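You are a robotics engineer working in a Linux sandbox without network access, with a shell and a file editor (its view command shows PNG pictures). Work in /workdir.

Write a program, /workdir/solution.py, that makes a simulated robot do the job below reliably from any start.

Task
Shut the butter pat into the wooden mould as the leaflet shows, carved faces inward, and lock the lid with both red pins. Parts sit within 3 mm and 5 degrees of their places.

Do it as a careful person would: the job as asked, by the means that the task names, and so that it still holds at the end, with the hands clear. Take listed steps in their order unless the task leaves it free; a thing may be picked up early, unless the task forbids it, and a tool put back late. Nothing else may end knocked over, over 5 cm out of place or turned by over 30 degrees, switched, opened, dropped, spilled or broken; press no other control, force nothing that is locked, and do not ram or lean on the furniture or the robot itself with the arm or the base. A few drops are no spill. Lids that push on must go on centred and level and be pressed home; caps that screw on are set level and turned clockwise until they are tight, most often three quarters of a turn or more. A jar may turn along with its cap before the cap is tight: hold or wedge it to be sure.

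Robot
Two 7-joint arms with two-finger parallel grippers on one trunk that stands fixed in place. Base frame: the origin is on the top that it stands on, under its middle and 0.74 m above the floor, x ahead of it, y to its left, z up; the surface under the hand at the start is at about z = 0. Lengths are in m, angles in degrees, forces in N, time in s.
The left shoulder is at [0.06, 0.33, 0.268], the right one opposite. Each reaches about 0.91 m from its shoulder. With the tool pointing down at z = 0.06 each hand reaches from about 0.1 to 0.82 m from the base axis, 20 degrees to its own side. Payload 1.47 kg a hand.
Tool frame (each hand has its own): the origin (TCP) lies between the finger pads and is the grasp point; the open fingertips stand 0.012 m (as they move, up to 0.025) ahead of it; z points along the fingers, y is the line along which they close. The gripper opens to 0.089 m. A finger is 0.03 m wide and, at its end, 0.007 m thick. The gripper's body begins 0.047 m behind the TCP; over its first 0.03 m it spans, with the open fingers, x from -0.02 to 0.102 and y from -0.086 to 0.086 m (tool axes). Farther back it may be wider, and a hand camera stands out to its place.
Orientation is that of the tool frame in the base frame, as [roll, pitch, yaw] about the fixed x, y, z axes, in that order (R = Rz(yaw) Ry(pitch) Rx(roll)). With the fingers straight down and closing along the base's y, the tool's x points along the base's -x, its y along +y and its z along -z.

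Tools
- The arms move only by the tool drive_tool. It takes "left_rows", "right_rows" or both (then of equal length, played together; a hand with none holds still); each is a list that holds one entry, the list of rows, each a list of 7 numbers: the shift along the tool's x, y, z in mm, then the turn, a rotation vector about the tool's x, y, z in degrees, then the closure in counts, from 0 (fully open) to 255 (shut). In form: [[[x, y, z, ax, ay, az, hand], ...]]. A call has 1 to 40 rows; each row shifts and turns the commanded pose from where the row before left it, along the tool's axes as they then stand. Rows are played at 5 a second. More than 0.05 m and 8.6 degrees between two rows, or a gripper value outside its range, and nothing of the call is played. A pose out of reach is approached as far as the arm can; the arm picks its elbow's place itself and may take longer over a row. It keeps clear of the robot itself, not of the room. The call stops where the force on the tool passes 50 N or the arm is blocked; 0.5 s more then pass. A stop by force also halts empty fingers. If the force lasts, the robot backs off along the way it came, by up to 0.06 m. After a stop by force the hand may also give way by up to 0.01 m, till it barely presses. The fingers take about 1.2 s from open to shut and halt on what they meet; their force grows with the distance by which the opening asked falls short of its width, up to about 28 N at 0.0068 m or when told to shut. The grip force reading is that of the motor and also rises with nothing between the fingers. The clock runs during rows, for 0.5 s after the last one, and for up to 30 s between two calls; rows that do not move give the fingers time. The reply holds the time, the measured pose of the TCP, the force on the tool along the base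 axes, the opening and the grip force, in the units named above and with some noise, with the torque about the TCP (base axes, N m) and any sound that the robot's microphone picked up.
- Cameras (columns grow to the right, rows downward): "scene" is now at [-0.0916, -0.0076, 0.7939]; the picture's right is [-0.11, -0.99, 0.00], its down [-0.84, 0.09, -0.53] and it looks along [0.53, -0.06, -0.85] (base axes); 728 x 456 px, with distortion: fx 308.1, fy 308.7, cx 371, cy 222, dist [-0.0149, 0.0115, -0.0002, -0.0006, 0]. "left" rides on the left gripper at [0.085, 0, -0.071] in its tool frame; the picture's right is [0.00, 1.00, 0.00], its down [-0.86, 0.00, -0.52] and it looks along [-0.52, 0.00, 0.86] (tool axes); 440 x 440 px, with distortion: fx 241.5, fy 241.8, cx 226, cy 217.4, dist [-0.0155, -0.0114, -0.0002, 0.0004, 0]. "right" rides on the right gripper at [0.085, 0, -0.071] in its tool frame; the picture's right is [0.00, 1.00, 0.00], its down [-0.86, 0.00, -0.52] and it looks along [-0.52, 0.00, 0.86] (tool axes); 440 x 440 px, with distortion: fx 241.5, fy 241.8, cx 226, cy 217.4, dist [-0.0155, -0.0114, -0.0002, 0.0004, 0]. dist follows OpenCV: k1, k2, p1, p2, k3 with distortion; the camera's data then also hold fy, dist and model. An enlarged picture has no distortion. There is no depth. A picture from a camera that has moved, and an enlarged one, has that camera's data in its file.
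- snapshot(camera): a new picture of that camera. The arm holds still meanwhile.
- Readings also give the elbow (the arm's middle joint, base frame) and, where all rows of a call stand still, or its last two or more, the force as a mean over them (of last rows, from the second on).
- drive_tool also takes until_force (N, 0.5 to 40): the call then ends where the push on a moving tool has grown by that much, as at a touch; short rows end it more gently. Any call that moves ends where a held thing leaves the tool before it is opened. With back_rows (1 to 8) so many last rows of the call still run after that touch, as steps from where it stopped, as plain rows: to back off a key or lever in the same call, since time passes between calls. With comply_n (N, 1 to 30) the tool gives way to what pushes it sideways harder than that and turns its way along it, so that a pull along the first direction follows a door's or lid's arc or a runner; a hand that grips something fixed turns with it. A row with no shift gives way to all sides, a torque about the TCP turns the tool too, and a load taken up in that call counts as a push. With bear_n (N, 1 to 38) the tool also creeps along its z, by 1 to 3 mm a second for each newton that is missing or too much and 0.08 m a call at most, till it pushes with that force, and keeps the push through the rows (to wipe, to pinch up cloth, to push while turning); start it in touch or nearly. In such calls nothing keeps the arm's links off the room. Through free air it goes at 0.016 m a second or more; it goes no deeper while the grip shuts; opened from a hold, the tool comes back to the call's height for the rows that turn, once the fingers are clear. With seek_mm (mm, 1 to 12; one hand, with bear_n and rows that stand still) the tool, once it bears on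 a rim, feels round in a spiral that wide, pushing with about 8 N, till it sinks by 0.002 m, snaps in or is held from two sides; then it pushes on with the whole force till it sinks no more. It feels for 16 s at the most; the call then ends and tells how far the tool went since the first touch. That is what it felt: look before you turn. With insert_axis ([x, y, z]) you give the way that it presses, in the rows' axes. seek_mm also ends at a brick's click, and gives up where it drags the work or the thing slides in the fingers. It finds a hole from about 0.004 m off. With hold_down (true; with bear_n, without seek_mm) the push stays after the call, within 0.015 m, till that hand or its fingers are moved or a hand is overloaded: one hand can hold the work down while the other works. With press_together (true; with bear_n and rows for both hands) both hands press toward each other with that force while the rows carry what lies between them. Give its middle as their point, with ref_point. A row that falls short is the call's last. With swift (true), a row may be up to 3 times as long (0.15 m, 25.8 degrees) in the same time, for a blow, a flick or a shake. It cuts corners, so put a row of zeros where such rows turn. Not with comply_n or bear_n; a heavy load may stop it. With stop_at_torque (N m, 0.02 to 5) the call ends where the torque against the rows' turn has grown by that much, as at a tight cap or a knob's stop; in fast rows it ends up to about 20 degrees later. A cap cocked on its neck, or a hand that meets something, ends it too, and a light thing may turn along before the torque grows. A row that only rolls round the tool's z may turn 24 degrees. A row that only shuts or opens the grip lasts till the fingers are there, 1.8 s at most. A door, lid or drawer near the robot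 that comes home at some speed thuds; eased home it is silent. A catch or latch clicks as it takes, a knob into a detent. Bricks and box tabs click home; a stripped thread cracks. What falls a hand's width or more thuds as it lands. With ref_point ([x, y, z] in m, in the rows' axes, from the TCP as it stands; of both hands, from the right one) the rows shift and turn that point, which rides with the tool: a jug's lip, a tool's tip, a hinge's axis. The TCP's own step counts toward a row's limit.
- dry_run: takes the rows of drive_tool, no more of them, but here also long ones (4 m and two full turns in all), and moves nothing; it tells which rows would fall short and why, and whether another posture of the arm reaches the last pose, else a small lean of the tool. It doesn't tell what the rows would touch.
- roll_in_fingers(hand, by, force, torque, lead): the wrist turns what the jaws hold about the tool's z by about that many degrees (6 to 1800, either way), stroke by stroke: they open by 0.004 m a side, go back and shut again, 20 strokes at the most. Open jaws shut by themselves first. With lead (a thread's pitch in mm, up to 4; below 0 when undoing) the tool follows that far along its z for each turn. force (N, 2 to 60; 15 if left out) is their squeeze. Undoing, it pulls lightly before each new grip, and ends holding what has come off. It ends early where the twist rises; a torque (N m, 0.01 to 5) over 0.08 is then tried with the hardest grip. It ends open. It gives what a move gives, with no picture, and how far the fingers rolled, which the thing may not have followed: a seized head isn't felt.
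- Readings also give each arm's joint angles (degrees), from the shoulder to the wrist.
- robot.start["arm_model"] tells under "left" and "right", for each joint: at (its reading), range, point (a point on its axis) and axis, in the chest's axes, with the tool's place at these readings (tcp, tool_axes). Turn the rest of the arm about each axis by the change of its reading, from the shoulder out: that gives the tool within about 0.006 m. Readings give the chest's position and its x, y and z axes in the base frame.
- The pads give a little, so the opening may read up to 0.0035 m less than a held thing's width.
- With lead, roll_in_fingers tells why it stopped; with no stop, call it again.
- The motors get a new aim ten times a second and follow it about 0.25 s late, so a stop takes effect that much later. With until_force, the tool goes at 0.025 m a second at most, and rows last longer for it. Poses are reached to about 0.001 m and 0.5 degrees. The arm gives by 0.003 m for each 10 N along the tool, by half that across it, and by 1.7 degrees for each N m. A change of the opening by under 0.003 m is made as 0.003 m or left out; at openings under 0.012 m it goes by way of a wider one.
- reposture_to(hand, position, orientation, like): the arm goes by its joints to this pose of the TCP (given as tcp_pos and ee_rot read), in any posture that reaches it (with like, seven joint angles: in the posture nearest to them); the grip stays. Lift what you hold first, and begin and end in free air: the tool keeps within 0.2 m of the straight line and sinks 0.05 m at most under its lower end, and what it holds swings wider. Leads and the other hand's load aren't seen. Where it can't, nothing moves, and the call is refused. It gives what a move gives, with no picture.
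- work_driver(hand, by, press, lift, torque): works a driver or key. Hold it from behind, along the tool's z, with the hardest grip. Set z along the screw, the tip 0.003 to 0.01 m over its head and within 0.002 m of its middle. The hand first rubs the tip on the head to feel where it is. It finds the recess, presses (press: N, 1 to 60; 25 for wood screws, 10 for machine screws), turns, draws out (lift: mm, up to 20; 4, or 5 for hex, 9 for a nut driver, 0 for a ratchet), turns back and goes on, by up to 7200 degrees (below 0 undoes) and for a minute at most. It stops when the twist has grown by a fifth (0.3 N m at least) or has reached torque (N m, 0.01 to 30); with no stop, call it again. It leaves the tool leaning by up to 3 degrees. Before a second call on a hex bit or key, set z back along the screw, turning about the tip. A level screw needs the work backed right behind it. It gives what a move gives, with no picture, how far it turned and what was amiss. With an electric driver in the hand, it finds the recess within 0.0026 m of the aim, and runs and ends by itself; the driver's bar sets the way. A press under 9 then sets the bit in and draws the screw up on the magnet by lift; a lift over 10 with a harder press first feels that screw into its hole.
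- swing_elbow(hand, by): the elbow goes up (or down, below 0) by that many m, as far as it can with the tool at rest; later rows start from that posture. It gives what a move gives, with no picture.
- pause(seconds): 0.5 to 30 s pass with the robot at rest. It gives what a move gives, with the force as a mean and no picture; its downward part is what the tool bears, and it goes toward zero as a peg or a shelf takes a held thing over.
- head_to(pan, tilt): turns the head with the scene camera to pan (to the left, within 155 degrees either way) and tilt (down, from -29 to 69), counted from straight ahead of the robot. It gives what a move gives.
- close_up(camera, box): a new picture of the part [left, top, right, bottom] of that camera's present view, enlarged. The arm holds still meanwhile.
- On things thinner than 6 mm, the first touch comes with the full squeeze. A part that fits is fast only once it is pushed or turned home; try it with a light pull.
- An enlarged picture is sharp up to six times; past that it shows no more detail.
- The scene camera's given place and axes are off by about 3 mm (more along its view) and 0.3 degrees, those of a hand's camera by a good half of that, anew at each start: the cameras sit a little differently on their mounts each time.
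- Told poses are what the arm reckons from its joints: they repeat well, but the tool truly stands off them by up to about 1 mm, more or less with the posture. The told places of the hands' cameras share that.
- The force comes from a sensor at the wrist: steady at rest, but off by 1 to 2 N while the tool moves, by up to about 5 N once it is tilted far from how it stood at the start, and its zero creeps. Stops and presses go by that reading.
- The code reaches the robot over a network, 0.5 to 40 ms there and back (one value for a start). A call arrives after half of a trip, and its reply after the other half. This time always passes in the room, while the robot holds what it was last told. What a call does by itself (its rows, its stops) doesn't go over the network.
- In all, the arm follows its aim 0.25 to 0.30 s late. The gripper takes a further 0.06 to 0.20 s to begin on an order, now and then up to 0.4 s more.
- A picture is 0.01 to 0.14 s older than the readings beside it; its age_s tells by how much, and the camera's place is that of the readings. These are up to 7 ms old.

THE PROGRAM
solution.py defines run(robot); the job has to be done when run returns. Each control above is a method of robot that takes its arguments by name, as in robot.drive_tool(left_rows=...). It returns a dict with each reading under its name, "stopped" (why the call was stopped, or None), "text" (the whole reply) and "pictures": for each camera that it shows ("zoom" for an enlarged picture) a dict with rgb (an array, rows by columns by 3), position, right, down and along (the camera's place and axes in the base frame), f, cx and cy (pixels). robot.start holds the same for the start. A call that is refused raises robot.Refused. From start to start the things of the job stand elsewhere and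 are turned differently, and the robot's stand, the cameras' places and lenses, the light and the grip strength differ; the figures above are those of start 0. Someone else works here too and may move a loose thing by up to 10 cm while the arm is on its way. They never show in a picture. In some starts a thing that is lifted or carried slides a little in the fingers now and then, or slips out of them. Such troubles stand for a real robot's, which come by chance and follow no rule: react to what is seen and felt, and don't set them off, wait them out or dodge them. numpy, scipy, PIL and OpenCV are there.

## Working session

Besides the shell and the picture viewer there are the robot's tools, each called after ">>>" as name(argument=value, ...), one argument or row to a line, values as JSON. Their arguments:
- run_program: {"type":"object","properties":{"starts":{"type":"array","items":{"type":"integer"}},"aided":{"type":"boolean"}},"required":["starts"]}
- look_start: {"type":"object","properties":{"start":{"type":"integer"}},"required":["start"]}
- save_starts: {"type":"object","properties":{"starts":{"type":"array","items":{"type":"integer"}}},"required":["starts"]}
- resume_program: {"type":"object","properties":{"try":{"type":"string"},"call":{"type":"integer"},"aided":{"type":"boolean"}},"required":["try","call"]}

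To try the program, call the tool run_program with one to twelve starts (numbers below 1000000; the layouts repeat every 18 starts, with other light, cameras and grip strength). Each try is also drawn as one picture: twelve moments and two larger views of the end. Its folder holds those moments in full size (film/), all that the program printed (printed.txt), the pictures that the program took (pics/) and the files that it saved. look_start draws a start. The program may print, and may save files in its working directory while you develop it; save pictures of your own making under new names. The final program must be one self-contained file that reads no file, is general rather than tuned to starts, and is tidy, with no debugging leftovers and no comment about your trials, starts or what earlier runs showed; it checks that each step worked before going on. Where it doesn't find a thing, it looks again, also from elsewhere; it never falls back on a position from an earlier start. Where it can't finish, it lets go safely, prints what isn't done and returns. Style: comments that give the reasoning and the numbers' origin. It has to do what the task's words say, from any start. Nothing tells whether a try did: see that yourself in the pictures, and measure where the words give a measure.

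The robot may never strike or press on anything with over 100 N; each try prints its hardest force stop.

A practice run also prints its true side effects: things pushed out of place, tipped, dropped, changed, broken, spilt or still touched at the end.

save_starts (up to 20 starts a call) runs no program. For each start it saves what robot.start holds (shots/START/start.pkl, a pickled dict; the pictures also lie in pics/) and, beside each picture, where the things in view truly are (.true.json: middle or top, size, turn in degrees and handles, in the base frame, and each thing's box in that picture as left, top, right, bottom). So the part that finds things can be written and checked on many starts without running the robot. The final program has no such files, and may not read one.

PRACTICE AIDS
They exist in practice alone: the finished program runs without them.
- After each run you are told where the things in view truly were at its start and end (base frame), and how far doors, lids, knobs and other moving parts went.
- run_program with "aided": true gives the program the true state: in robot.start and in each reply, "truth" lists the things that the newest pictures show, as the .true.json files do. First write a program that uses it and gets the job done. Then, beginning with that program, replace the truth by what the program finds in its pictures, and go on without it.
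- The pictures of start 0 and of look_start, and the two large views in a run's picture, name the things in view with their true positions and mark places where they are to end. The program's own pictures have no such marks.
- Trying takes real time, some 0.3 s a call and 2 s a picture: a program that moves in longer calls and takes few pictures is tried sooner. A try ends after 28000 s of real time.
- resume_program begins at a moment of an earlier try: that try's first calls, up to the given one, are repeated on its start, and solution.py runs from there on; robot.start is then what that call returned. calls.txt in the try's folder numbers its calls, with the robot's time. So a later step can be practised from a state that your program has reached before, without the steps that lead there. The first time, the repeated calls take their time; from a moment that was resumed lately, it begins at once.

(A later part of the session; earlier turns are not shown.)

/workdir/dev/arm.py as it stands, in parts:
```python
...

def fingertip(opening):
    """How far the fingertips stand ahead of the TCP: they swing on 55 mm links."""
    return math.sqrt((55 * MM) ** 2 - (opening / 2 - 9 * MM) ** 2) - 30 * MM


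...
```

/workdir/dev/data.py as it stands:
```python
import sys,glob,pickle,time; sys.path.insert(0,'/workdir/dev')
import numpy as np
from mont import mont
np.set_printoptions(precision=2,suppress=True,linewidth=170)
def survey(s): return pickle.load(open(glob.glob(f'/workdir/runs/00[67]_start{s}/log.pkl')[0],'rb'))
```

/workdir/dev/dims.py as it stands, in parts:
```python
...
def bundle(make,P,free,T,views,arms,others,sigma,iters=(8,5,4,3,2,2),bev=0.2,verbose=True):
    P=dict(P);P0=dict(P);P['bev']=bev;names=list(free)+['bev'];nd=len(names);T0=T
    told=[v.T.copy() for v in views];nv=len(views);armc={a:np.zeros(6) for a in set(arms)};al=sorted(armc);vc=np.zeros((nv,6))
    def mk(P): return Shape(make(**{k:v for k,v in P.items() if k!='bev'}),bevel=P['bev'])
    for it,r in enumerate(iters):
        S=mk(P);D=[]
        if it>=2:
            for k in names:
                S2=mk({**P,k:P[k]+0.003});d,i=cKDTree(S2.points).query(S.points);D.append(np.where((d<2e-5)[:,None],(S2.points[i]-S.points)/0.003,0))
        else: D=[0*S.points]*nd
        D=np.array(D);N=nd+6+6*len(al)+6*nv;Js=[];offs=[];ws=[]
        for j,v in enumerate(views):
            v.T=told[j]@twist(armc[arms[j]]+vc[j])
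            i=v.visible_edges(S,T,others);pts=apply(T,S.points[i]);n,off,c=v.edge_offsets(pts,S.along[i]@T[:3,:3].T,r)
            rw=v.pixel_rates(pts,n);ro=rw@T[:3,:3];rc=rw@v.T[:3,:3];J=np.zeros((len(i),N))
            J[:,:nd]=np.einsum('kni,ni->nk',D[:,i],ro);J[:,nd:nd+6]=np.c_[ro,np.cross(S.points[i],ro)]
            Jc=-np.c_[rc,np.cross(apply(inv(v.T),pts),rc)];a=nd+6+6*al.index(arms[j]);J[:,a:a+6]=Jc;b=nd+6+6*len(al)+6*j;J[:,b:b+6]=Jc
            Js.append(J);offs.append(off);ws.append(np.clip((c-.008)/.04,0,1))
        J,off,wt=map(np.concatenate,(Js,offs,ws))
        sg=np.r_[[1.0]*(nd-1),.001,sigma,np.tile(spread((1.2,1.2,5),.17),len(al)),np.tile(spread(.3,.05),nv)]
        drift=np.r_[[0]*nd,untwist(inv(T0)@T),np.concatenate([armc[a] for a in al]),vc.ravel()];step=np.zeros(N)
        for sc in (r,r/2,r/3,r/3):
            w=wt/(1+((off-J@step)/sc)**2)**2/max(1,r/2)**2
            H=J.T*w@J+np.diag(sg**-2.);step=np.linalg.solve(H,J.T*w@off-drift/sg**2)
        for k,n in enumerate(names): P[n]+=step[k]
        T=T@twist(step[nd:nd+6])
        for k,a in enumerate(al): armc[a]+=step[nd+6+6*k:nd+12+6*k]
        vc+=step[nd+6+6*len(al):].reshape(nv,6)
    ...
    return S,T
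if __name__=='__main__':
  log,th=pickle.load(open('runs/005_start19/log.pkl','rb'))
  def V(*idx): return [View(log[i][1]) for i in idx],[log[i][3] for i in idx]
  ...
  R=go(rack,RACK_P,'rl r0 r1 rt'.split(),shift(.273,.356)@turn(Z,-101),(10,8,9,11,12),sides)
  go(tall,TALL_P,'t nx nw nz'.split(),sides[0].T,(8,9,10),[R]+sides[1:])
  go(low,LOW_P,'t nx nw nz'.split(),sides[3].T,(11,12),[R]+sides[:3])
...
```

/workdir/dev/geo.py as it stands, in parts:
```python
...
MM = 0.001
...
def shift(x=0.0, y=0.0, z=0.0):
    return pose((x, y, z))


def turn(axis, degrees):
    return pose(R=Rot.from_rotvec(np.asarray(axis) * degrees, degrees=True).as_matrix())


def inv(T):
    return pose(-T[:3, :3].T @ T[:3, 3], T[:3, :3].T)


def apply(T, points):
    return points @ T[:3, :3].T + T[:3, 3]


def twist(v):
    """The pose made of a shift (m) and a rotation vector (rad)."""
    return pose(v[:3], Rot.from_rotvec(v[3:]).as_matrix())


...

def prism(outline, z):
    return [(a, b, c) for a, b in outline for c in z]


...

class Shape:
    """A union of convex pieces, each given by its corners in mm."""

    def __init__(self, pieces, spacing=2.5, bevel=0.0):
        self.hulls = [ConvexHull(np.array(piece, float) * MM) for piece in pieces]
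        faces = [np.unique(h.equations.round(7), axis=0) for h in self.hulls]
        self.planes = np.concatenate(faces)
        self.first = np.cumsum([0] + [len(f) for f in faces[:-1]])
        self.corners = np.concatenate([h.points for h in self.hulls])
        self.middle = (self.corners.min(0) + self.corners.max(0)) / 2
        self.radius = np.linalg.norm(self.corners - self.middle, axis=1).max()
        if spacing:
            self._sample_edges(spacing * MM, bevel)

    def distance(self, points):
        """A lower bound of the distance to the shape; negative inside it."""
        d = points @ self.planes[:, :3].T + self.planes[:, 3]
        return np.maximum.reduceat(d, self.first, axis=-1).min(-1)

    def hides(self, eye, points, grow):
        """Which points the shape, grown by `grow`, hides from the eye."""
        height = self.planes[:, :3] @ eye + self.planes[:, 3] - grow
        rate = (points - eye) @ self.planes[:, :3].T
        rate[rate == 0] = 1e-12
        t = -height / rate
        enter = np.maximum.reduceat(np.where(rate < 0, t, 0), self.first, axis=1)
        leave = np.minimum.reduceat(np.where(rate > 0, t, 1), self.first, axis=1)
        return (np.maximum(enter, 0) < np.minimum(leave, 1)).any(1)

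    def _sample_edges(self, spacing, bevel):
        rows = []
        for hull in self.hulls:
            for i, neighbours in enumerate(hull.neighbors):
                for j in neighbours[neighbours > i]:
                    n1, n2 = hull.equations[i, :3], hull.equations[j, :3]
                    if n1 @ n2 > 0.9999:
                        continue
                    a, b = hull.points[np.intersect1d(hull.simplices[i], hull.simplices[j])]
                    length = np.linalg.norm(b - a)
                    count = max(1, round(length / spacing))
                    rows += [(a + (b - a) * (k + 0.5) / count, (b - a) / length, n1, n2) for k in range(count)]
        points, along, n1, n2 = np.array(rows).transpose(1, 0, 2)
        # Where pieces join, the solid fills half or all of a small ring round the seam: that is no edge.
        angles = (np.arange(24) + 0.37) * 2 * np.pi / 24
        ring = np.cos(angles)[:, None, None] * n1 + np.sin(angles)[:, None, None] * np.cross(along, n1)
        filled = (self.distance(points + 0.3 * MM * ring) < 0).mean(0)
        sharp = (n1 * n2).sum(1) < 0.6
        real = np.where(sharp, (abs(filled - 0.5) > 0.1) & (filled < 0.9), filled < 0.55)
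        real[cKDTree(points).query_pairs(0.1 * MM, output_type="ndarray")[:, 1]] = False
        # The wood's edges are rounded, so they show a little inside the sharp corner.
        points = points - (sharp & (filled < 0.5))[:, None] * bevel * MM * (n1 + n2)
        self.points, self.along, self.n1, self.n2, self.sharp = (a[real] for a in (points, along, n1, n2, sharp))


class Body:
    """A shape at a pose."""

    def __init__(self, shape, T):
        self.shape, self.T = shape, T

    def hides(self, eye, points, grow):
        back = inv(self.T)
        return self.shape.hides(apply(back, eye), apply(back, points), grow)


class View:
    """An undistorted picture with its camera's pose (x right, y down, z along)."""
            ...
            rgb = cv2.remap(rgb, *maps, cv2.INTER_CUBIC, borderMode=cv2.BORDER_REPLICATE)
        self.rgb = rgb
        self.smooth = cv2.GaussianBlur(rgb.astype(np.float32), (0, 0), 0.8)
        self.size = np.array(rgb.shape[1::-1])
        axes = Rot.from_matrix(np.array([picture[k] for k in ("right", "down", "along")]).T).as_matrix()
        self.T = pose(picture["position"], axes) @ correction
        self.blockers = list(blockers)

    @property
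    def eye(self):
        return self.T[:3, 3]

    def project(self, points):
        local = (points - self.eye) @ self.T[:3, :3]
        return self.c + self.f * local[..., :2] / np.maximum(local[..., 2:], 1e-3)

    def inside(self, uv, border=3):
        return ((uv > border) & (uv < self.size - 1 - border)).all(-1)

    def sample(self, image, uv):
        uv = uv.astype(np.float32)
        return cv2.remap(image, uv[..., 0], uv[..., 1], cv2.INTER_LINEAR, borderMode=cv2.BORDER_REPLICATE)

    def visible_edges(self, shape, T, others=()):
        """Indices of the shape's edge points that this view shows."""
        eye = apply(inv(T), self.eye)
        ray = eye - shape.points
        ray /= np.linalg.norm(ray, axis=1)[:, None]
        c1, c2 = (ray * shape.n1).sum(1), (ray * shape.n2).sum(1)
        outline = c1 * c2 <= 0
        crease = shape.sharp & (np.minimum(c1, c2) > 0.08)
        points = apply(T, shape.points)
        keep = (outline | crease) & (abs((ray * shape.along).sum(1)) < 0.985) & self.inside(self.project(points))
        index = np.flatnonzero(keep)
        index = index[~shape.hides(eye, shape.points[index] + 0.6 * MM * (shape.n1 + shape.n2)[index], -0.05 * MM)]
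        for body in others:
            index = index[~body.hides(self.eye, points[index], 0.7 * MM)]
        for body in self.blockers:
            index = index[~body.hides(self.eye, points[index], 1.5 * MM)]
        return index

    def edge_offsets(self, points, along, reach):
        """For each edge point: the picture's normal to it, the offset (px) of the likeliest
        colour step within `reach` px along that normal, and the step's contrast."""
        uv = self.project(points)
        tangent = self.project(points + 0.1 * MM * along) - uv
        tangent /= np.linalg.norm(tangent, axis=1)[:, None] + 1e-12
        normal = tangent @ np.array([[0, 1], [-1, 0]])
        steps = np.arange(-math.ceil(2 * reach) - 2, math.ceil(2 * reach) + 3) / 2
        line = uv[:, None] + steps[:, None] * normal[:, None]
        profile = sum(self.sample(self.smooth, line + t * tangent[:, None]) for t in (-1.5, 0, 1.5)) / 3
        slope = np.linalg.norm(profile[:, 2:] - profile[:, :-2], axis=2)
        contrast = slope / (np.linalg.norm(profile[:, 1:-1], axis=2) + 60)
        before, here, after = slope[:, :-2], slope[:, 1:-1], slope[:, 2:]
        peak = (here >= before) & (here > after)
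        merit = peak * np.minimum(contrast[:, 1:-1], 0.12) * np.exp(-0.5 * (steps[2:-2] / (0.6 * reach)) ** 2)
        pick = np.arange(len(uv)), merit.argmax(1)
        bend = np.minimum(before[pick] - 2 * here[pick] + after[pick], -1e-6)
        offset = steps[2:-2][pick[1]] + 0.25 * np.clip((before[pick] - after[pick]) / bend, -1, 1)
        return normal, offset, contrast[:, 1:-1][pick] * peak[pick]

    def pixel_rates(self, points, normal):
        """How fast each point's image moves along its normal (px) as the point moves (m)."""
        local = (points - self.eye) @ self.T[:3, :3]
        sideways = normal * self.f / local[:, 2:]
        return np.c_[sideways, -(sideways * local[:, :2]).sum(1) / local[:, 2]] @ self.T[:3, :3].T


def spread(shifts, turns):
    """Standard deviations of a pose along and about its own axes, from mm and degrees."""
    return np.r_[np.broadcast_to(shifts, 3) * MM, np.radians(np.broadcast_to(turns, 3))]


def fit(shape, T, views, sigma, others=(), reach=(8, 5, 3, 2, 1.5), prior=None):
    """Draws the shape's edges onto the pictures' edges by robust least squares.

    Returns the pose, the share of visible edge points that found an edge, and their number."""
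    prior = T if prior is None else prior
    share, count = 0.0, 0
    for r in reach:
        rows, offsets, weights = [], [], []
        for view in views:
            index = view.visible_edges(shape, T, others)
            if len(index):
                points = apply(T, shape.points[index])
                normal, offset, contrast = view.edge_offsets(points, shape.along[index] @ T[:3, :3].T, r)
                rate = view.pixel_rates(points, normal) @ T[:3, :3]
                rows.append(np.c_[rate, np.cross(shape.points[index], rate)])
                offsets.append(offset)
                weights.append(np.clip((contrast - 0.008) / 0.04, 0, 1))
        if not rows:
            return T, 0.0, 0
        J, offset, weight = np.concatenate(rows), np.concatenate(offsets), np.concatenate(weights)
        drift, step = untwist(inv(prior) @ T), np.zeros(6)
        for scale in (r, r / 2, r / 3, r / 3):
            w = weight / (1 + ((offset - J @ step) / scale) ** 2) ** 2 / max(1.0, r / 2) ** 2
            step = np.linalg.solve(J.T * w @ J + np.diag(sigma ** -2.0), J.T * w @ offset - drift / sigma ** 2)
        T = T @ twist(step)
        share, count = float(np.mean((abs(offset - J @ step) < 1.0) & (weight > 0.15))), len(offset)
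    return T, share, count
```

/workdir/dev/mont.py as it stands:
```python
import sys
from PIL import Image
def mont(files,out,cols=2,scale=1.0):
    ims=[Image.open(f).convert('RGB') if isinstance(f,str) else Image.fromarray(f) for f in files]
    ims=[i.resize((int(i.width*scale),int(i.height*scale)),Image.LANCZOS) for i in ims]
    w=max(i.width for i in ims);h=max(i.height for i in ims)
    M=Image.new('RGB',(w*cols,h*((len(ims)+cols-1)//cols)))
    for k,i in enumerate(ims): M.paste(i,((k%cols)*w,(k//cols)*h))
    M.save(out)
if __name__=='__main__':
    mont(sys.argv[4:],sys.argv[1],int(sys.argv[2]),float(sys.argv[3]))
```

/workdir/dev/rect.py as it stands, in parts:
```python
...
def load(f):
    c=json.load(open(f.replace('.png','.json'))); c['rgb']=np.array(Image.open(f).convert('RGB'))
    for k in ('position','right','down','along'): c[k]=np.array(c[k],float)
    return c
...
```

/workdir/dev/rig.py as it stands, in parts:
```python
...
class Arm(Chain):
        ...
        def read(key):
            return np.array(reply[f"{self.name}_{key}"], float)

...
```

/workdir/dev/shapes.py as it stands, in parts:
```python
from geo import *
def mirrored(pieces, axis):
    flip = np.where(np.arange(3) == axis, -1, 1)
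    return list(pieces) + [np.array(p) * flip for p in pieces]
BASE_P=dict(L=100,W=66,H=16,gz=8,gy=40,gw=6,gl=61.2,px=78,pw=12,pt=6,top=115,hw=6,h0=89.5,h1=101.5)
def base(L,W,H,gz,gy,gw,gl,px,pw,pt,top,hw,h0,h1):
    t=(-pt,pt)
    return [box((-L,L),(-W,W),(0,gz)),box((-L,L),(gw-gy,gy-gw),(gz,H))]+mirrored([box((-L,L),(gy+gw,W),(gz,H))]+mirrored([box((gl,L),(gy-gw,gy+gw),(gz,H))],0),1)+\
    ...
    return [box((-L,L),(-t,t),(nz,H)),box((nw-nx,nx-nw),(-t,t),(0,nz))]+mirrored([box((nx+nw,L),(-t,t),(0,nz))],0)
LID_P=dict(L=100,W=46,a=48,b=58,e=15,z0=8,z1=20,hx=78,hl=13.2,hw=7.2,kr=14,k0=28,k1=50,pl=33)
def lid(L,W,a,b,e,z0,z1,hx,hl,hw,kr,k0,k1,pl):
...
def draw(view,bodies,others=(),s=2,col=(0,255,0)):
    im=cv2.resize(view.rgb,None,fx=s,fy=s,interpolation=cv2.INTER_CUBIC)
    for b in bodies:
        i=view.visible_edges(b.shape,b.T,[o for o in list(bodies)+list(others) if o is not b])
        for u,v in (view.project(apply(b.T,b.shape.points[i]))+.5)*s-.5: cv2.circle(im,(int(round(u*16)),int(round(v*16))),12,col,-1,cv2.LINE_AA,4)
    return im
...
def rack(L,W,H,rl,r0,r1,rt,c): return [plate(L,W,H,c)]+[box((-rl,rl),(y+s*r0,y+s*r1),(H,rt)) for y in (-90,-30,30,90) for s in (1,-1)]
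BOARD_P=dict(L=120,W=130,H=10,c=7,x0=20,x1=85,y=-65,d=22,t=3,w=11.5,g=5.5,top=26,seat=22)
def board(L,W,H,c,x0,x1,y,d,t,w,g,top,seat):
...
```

View /workdir/pics/a.png

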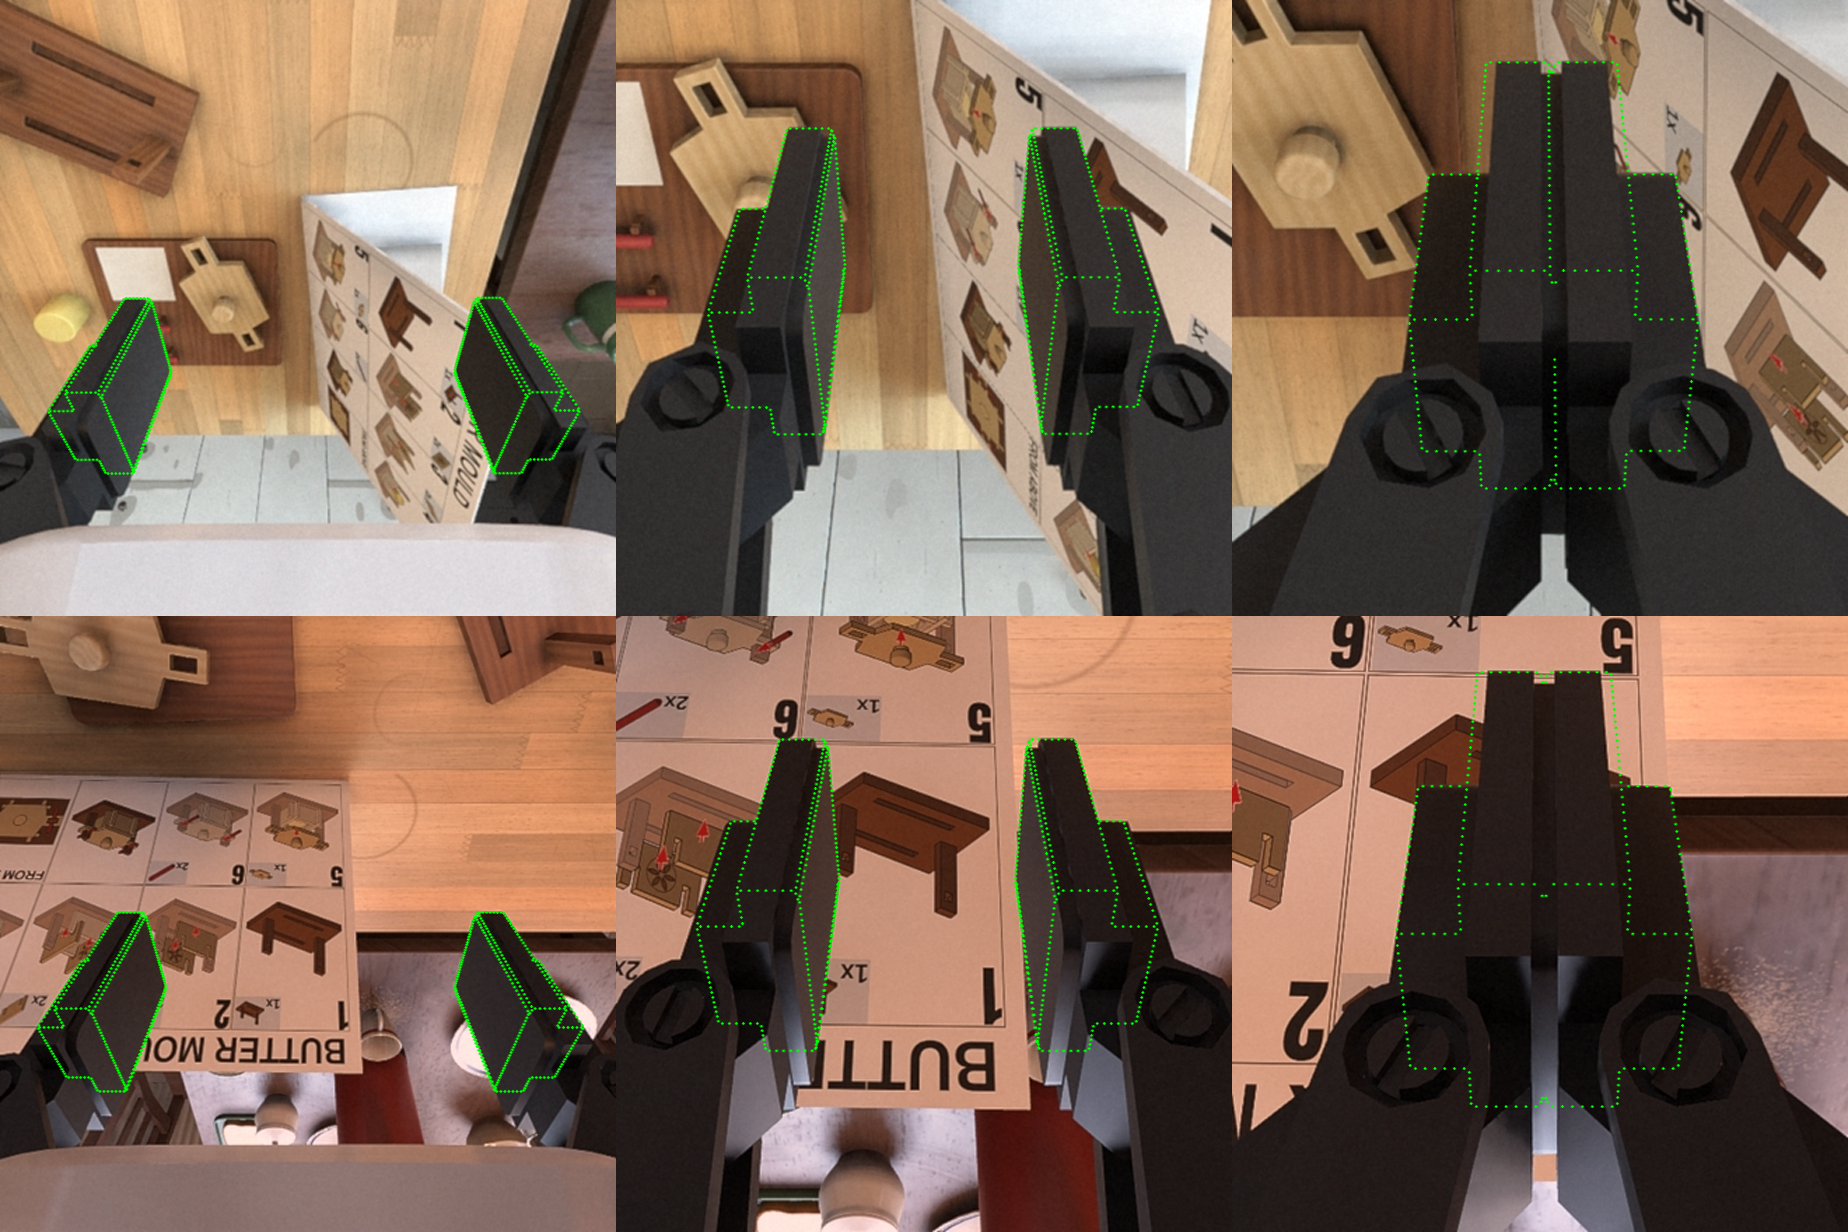

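```bash
cd /workdir
python3 - <<'EOF'
import re
s=open('dev/geo.py').read()
a=s.index('class Shape:');b=s.index('    def distance(self')
s=s[:a]+'''class Shape:
    """A union of convex pieces, each given by its corners in mm, with points on its edges
    every `spacing` mm. Its sharp edges are rounded with the radius `rounding`."""

    def __init__(self, pieces, spacing=2.5, rounding=0.0):
        self.hulls = [ConvexHull(np.array(piece, float) * MM) for piece in pieces]
        faces = [np.unique(h.equations.round(7), axis=0) for h in self.hulls]
        self.planes = np.concatenate(faces)
        self.first = np.cumsum([0] + [len(f) for f in faces[:-1]])
        self.corners = np.concatenate([h.points for h in self.hulls])
        self.low, self.high = self.corners.min(0), self.corners.max(0)
        self.middle = (self.low + self.high) / 2
        self.radius = np.linalg.norm(self.corners - self.middle, axis=1).max()
        if spacing:
            self._sample_edges(spacing * MM, rounding * MM)

'''+s[b:]
a=s.index('    def _sample_edges');b=s.index('class Body:')
s=s[:a]+'''    def _sample_edges(self, spacing, rounding):
        rows = []
        for hull in self.hulls:
            for i, neighbours in enumerate(hull.neighbors):
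                for j in neighbours[neighbours > i]:
                    n1, n2 = hull.equations[i, :3], hull.equations[j, :3]
                    if n1 @ n2 > 0.9999:
                        continue
                    a, b = hull.points[np.intersect1d(hull.simplices[i], hull.simplices[j])]
                    length = np.linalg.norm(b - a)
                    count = max(1, round(length / spacing))
                    rows += [(a + (b - a) * (k + 0.5) / count, (b - a) / length, n1, n2) for k in range(count)]
        points, along, n1, n2 = np.array(rows).transpose(1, 0, 2)
        # Where pieces join, the solid fills half or all of a small ring round the seam: that is no edge.
        angles = (np.arange(24) + 0.37) * 2 * np.pi / 24
        ring = np.cos(angles)[:, None, None] * n1 + np.sin(angles)[:, None, None] * np.cross(along, n1)
        solid = np.array([self.distance(points + 0.3 * MM * offset) < 0 for offset in ring])
        filled, sharp = solid.mean(0), (n1 * n2).sum(1) < 0.6
        real = np.where(sharp, (abs(filled - 0.5) > 0.1) & (filled < 0.9), filled < 0.55)
        real[cKDTree(points).query_pairs(0.1 * MM, output_type="ndarray")[:, 1]] = False
        self.points, self.along, self.n1, self.n2, self.sharp = (a[real] for a in (points, along, n1, n2, sharp))
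        self.outward = unit(np.where(solid[..., None], 0, ring).sum(0)[real])
        self.rounding = rounding * (sharp & (filled < 0.5))[real, None]

    def edges_from(self, eye):
        """The edge points that show from the eye, as outline or as crease, and their directions."""
        ray = unit(eye - self.points)
        c1, c2 = (ray * self.n1).sum(1), (ray * self.n2).sum(1)
        outline, crease = c1 * c2 <= 0, self.sharp & (np.minimum(c1, c2) > 0.08)
        shown = np.flatnonzero((outline | crease) & (abs((ray * self.along).sum(1)) < 0.985))
        shown = shown[~self.hides(eye, (self.points + 0.3 * MM * self.outward)[shown], -0.05 * MM)]
        # A rounded edge is a piece of a cylinder: an outline where the ray grazes it, else a crease down its middle.
        grazed = unit(np.cross(self.along, ray))
        grazed *= np.sign((grazed * self.outward).sum(1, keepdims=True))
        axis = self.points - self.rounding * (self.n1 + self.n2) / (1 + (self.n1 * self.n2).sum(1, keepdims=True))
        points = axis + self.rounding * np.where(outline[:, None], grazed, self.outward)
        return points[shown], self.along[shown]


'''+s[b:]
a=s.index('    def visible_edges');b=s.index('    def edge_offsets')
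s=s[:a]+'''    def shows(self, points, others=()):
        """Which points are in the picture and not behind, or just beside, something else."""
        shown = self.inside(self.project(points))
        lifted = points + 3 * MM * unit(self.eye - points)      # clear of what they rest on
        for bodies, margin in ((others, 0.7 * MM), (self.blockers, 1.5 * MM)):
            for body in bodies:
                shown[shown] = ~body.hides(self.eye, lifted[shown], margin)
        return shown

    def edges(self, shape, T, others=()):
        """The edge points of a shape at T that this view shows, and their directions, in the shape's frame."""
        points, along = shape.edges_from(apply(inv(T), self.eye))
        shown = self.shows(apply(T, points), others)
        return points[shown], along[shown]

'''+s[b:]
s=s.replace('''            index = view.visible_edges(shape, T, others)
            if len(index):
                points = apply(T, shape.points[index])
                normal, offset, contrast = view.edge_offsets(points, shape.along[index] @ T[:3, :3].T, r)
                rate = view.pixel_rates(points, normal) @ T[:3, :3]
                rows.append(np.c_[rate, np.cross(shape.points[index], rate)])
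''','''            points, along = view.edges(shape, T, others)
            if len(points):
                normal, offset, contrast = view.edge_offsets(apply(T, points), along @ T[:3, :3].T, r)
                rate = view.pixel_rates(apply(T, points), normal) @ T[:3, :3]
                rows.append(np.c_[rate, np.cross(points, rate)])
''')
s=s.replace('''def twist(v):''','''def unit(vectors):
    return vectors / (np.linalg.norm(vectors, axis=-1, keepdims=True) + 1e-12)


def twist(v):''')
s=s.replace('''        tangent = self.project(points + 0.1 * MM * along) - uv
        tangent /= np.linalg.norm(tangent, axis=1)[:, None] + 1e-12
''','''        tangent = unit(self.project(points + 0.1 * MM * along) - uv)
''')
s=s.replace('''    def hides(self, eye, points, grow):
        back = inv(self.T)
        return self.shape.hides(apply(back, eye), apply(back, points), grow)
''','''    @property
    def middle(self):
        return apply(self.T, self.shape.middle)

    @property
    def corners(self):
        return apply(self.T, self.shape.corners)

    def hides(self, eye, points, grow):
        hidden = np.linalg.norm(np.cross(unit(points - eye), self.middle - eye), axis=1) < self.shape.radius + 2 * grow
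        back = inv(self.T)
        hidden[hidden] = self.shape.hides(apply(back, eye), apply(back, points[hidden]), grow)
        return hidden
''')
s=s.replace('''def prism(outline, z):''','''def mirrored(pieces, axis):
    flip = np.where(np.arange(3) == axis, -1, 1)
    return list(pieces) + [np.array(piece) * flip for piece in pieces]


def prism(outline, z):''')
open('dev/geo.py','w').write(s)
s=open('dev/arm.py').read()
a=s.index('def mirrored');b=s.index('def fingertip')
s=s[:a]+s[b:]
open('dev/arm.py','w').write(s)
s=open('dev/shapes.py').read()
s=s.replace('''        i=view.visible_edges(b.shape,b.T,[o for o in list(bodies)+list(others) if o is not b])
        for u,v in (view.project(apply(b.T,b.shape.points[i]))+.5)''','''        p,_=view.edges(b.shape,b.T,[o for o in list(bodies)+list(others) if o is not b])
        for u,v in (view.project(apply(b.T,p))+.5)''')
s=s.replace("BASE_P=dict(L=100,W=66,H=16,gz=8,gy=40,gw=6,gl=61.2,px=78,pw=12,pt=6,top=115,hw=6,h0=89.5,h1=101.5)","BASE_P=dict(L=100,W=66,H=18,gz=10,gy=40,gw=5.7,gl=60.8,px=78,pw=12,pt=6,top=115,hw=5.8,h0=90.3,h1=101.8)")
s=s.replace("nw=6,","nw=5.7,").replace("z0=8,z1=20,hx=78,hl=13.2,hw=7.2,kr=14,k0=28","z0=10,z1=22,hx=78,hl=12.8,hw=6.8,kr=15,k0=29.5").replace("d=22,t=3,w=11.5,g=5.5","d=23,t=3,w=12,g=5.6").replace("e=3.3","e=3.5")
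s+='''LEAF_P=dict(L=210,f=96.5,b=96.5,a=0,H=265)
def leaf(L,f,b,a,H): return [[(x,y,z) for x in (-L,L) for y,z in ((-f,0),(b,0),(a,H))]]
'''
open('dev/shapes.py','w').write(s)
s=open('dev/dims.py').read()
s=s.replace("bevel=P['bev']","rounding=P['bev']").replace("bev=0.2","bev=0.8")
s=s.replace("S2=mk({**P,k:P[k]+0.003});d,i=cKDTree(S2.points).query(S.points);D.append(np.where((d<2e-5)[:,None],(S2.points[i]-S.points)/0.003,0))","D.append(mk({**P,k:P[k]+0.003}))")
s=s.replace("        else: D=[0*S.points]*nd\n        D=np.array(D);N=","        N=")
s=s.replace("i=v.visible_edges(S,T,others);pts=apply(T,S.points[i]);n,off,c=v.edge_offsets(pts,S.along[i]@T[:3,:3].T,r)","p,al_=v.edges(S,T,others);i=p;pts=apply(T,p);n,off,c=v.edge_offsets(pts,al_@T[:3,:3].T,r)")
s=s.replace("J[:,:nd]=np.einsum('kni,ni->nk',D[:,i],ro);J[:,nd:nd+6]=np.c_[ro,np.cross(S.points[i],ro)]","""J[:,nd:nd+6]=np.c_[ro,np.cross(p,ro)]
            for k,S2 in enumerate(D):
                p2,_=S2.edges_from(apply(inv(T),v.eye));d,m=cKDTree(p2).query(p);J[:,k]=(np.where((d<2e-5)[:,None],(p2[m]-p)/0.003,0)*ro).sum(1)""")
s=s.replace("[1.0]*(nd-1),.001,","[1.0]*(nd-1),.5 if bev else .001,").replace("spread((1.2,1.2,5),.17)","spread((1.2,1.2,3),.15)")
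s=s.replace("'t nx nw nz'","'nw nz'")
open('dev/dims.py','w').write(s)
EOF
time python3 dev/dims.py
```

```text
base H=18.04±0.12 gy=40.20±0.04 gw=5.98±0.05 gl=60.94±0.13 px=78.77±0.07 pw=11.58±0.04 pt=5.58±0.06 hw=6.07±0.10 h0=90.28±0.25 h1=102.33±0.23 bev=-0.56±0.17
   pose [254.26 104.02   0.  ] [ 0.01  0.02 31.07] share 0.91 {'left': [0.02, -0.7, 1.99, -0.13, 0.04, 0.04]}
rack rl=28.19±0.08 r0=4.99±0.14 r1=11.26±0.09 rt=20.99±0.12 bev=1.40±0.18
   pose [271.92 356.64   0.  ] [  -0.01    0.   -101.26] share 0.79 {'left': [-1.15, -0.83, 4.74, 0.05, 0.16, 0.11], 'right': [1.73, -0.03, 2.05, 0.05, -0.01, -0.03]}
tall nw=5.53±0.05 nz=37.13±0.14 bev=1.13±0.09
   pose [360.1  339.36  10.  ] [  -0.     -0.01 -101.27] share 0.89 {'left': [-0.04, -1.48, 4.42, -0.09, 0.02, 0.03]}
low nw=5.69±0.07 nz=31.43±0.20 bev=0.71±0.14
   pose [184.79 374.37  10.  ] [  -0.     -0.   -101.28] share 0.92 {'left': [0.49, -0.32, 3.24, 0.2, -0.08, 0.07], 'right': [-0.31, 0.44, 0.9, 0.11, 0.09, -0.07]}
lid W=45.95±0.07 a=47.99±0.11 b=58.07±0.12 e=14.88±0.06 z0=10.06±0.34 z1=22.10±0.30 hx=78.08±0.11 hl=12.86±0.09 hw=6.87±0.08 kr=14.95±0.12 k0=30.09±0.55 bev=0.70±0.23
   pose [ 321.31 -288.15   10.  ] [-0.    0.   81.42] share 0.94 {'right': [0.45, -0.54, 1.16, -0.02, 0.11, 0.07]}
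pin c=2.95±0.24 e=3.48±0.07 bev=0.00±0.00
   pose [ 196.71 -250.64   27.12] [0.   0.   1.82] share 0.95 {'left': [-0.11, -0.86, 4.29, 0.01, 0.04, -0.03], 'right': [0.86, -0.95, 1.76, 0.05, 0.04, 0.07]}
butter f=2.81±0.12 bev=0.00±0.00
   pose [ 179.78 -173.41   10.07] [0. 0. 0.] share 0.9 {'left': [-0.45, -0.85, 4.52, 0.02, -0.01, 0.03]}
board x0=19.54±0.14 x1=85.04±0.14 y=-64.91±0.11 d=23.20±0.04 t=2.94±0.05 w=12.13±0.06 g=5.69±0.08 top=25.98±0.13 bev=0.94±0.19
   pose [ 260.51 -229.38    0.  ] [ -0.    -0.01 -88.31] share 0.87 {'left': [-0.17, -0.79, 2.47, 0.02, 0.02, 0.03], 'right': [0.09, -0.63, 0.25, -0.01, 0.06, 0.19]}
real	0m24.402s
user	0m31.274s
sys	0m3.088s
```

View /workdir/pics/a.png

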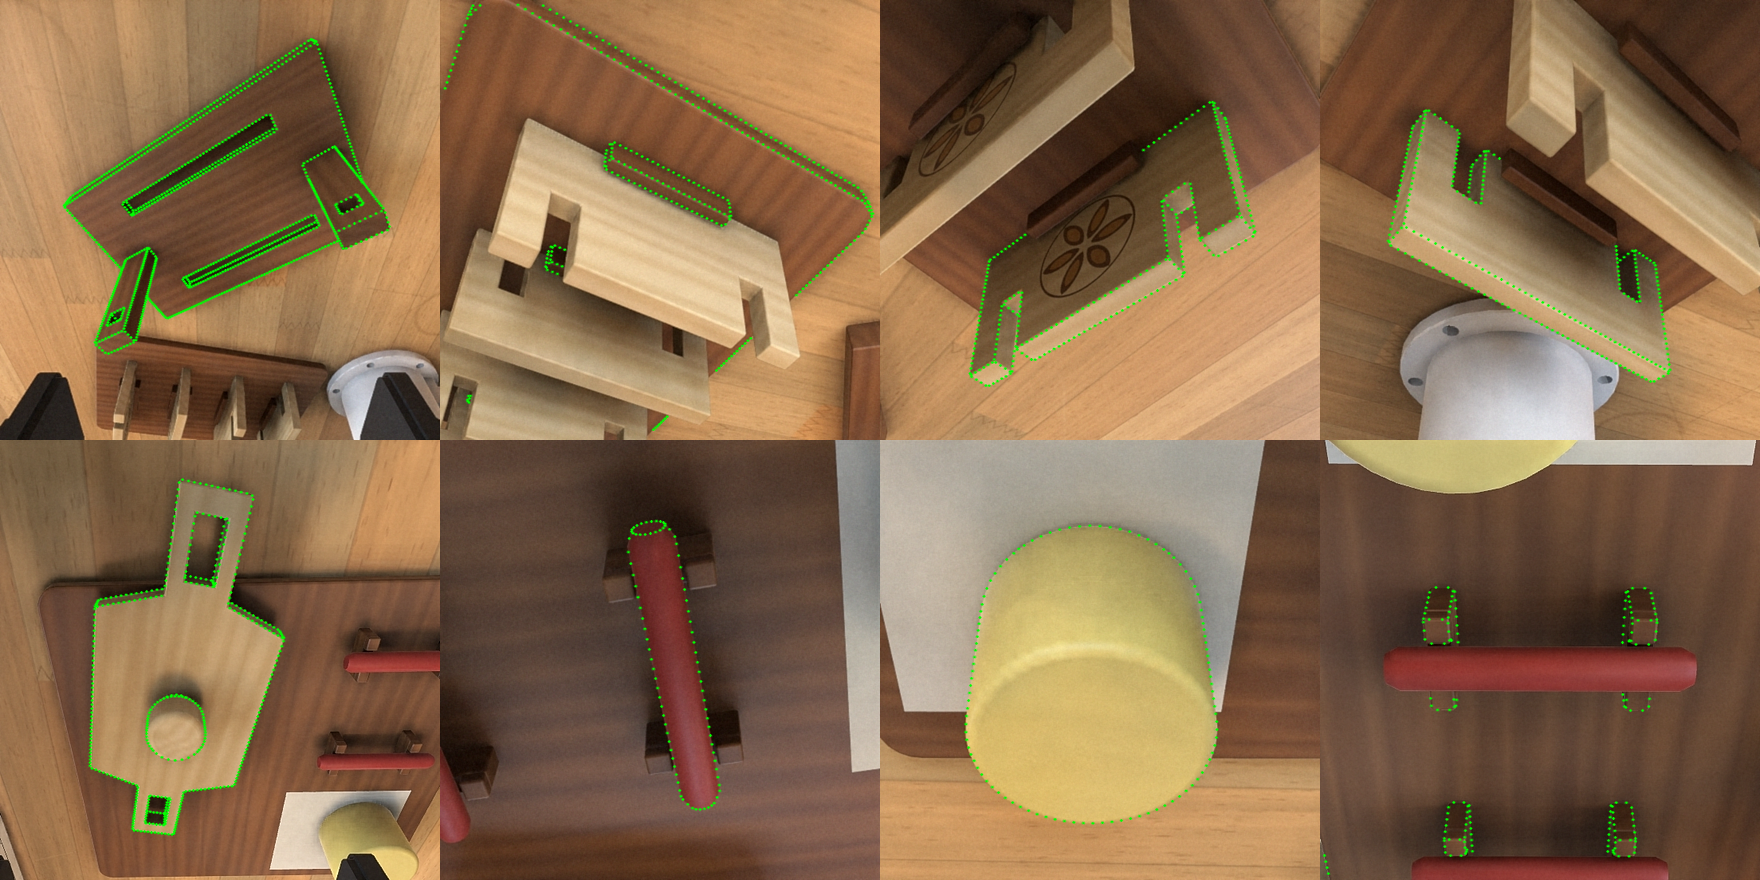

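```bash
cd /workdir && cat > dev/d2.py <<'EOF'
from data import *; from dims import *; import dims
log,th=pickle.load(open('runs/005_start19/log.pkl','rb'))
flat=spread((3,3,.05),(.02,.02,2))
vs=[View(log[i][1],twist(np.array([-.1,-.9,4.2,0,0,0])*MM)) for i in (4,5,6,7)]
src=open('dev/dims.py').read().split("if __name__")[0].replace("spread((1.2,1.2,3),.15)","spread(.3,.1)").replace(".5 if bev else .001",".001");exec(src)
S,T=bundle(base,BASE_P,'L W H gz gy gw gl px pw pt top hw h0 h1'.split(),shift(.255,.103)@turn(Z,31),vs,['left']*4,(),flat)
ims=[draw(v,[Body(S,T)],s=2) for v in vs[::2]]
for s in (37,43,36,49):
    log,th=survey(s);v=View(log[6][1]);t=[t for t in th if 'leaflet' in t['name']]
    if not t: t=[dict(centre=[.61,-.6],yaw=-80)]
    t=t[0];print(t)
    ims.append(draw(v,[Body(Shape(leaf(**LEAF_P),8),shift(*t['centre'][:2])@turn(Z,t['yaw']+(0 if s!=36 else 0)))],s=2)[0:440,400:1280])
mont([ims[0],ims[1],np.vstack(ims[2:4]),np.vstack(ims[4:])],'pics/a.png',2)
EOF
python3 dev/d2.py
```

```text
base L=99.46±0.15 W=65.91±0.11 H=17.94±0.29 gz=9.83±0.32 gy=39.96±0.06 gw=5.64±0.03 gl=60.43±0.14 px=78.16±0.12 pw=11.73±0.04 pt=5.93±0.04 top=114.84±0.25 hw=5.68±0.10 h0=90.16±0.33 h1=101.39±0.30 bev=0.80±0.00
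   pose [254.26 104.06  -0.  ] [ 0.01  0.01 31.07] share 0.9 {'left': [0.03, 0.12, 0.03, 0.01, 0.05, 0.04]}
{'name': 'butter mould leaflet', 'centre': [0.552, -0.258, 0.133], 'size': [0.42, 0.193, 0.265], 'yaw': -91.0, 'tilt': 0, 'foot_top_z': [0.0, 0.265]}
{'name': 'butter mould leaflet', 'centre': [0.63, -0.26, 0.133], 'size': [0.42, 0.193, 0.265], 'yaw': -90.0, 'tilt': 0, 'foot_top_z': [0.0, 0.265]}
{'name': 'butter mould leaflet', 'centre': [0.761, 0.249, 0.133], 'size': [0.42, 0.193, 0.265], 'yaw': 4.0, 'tilt': 0, 'foot_top_z': [0.0, 0.265]}
{'centre': [0.61, -0.6], 'yaw': -80}
```

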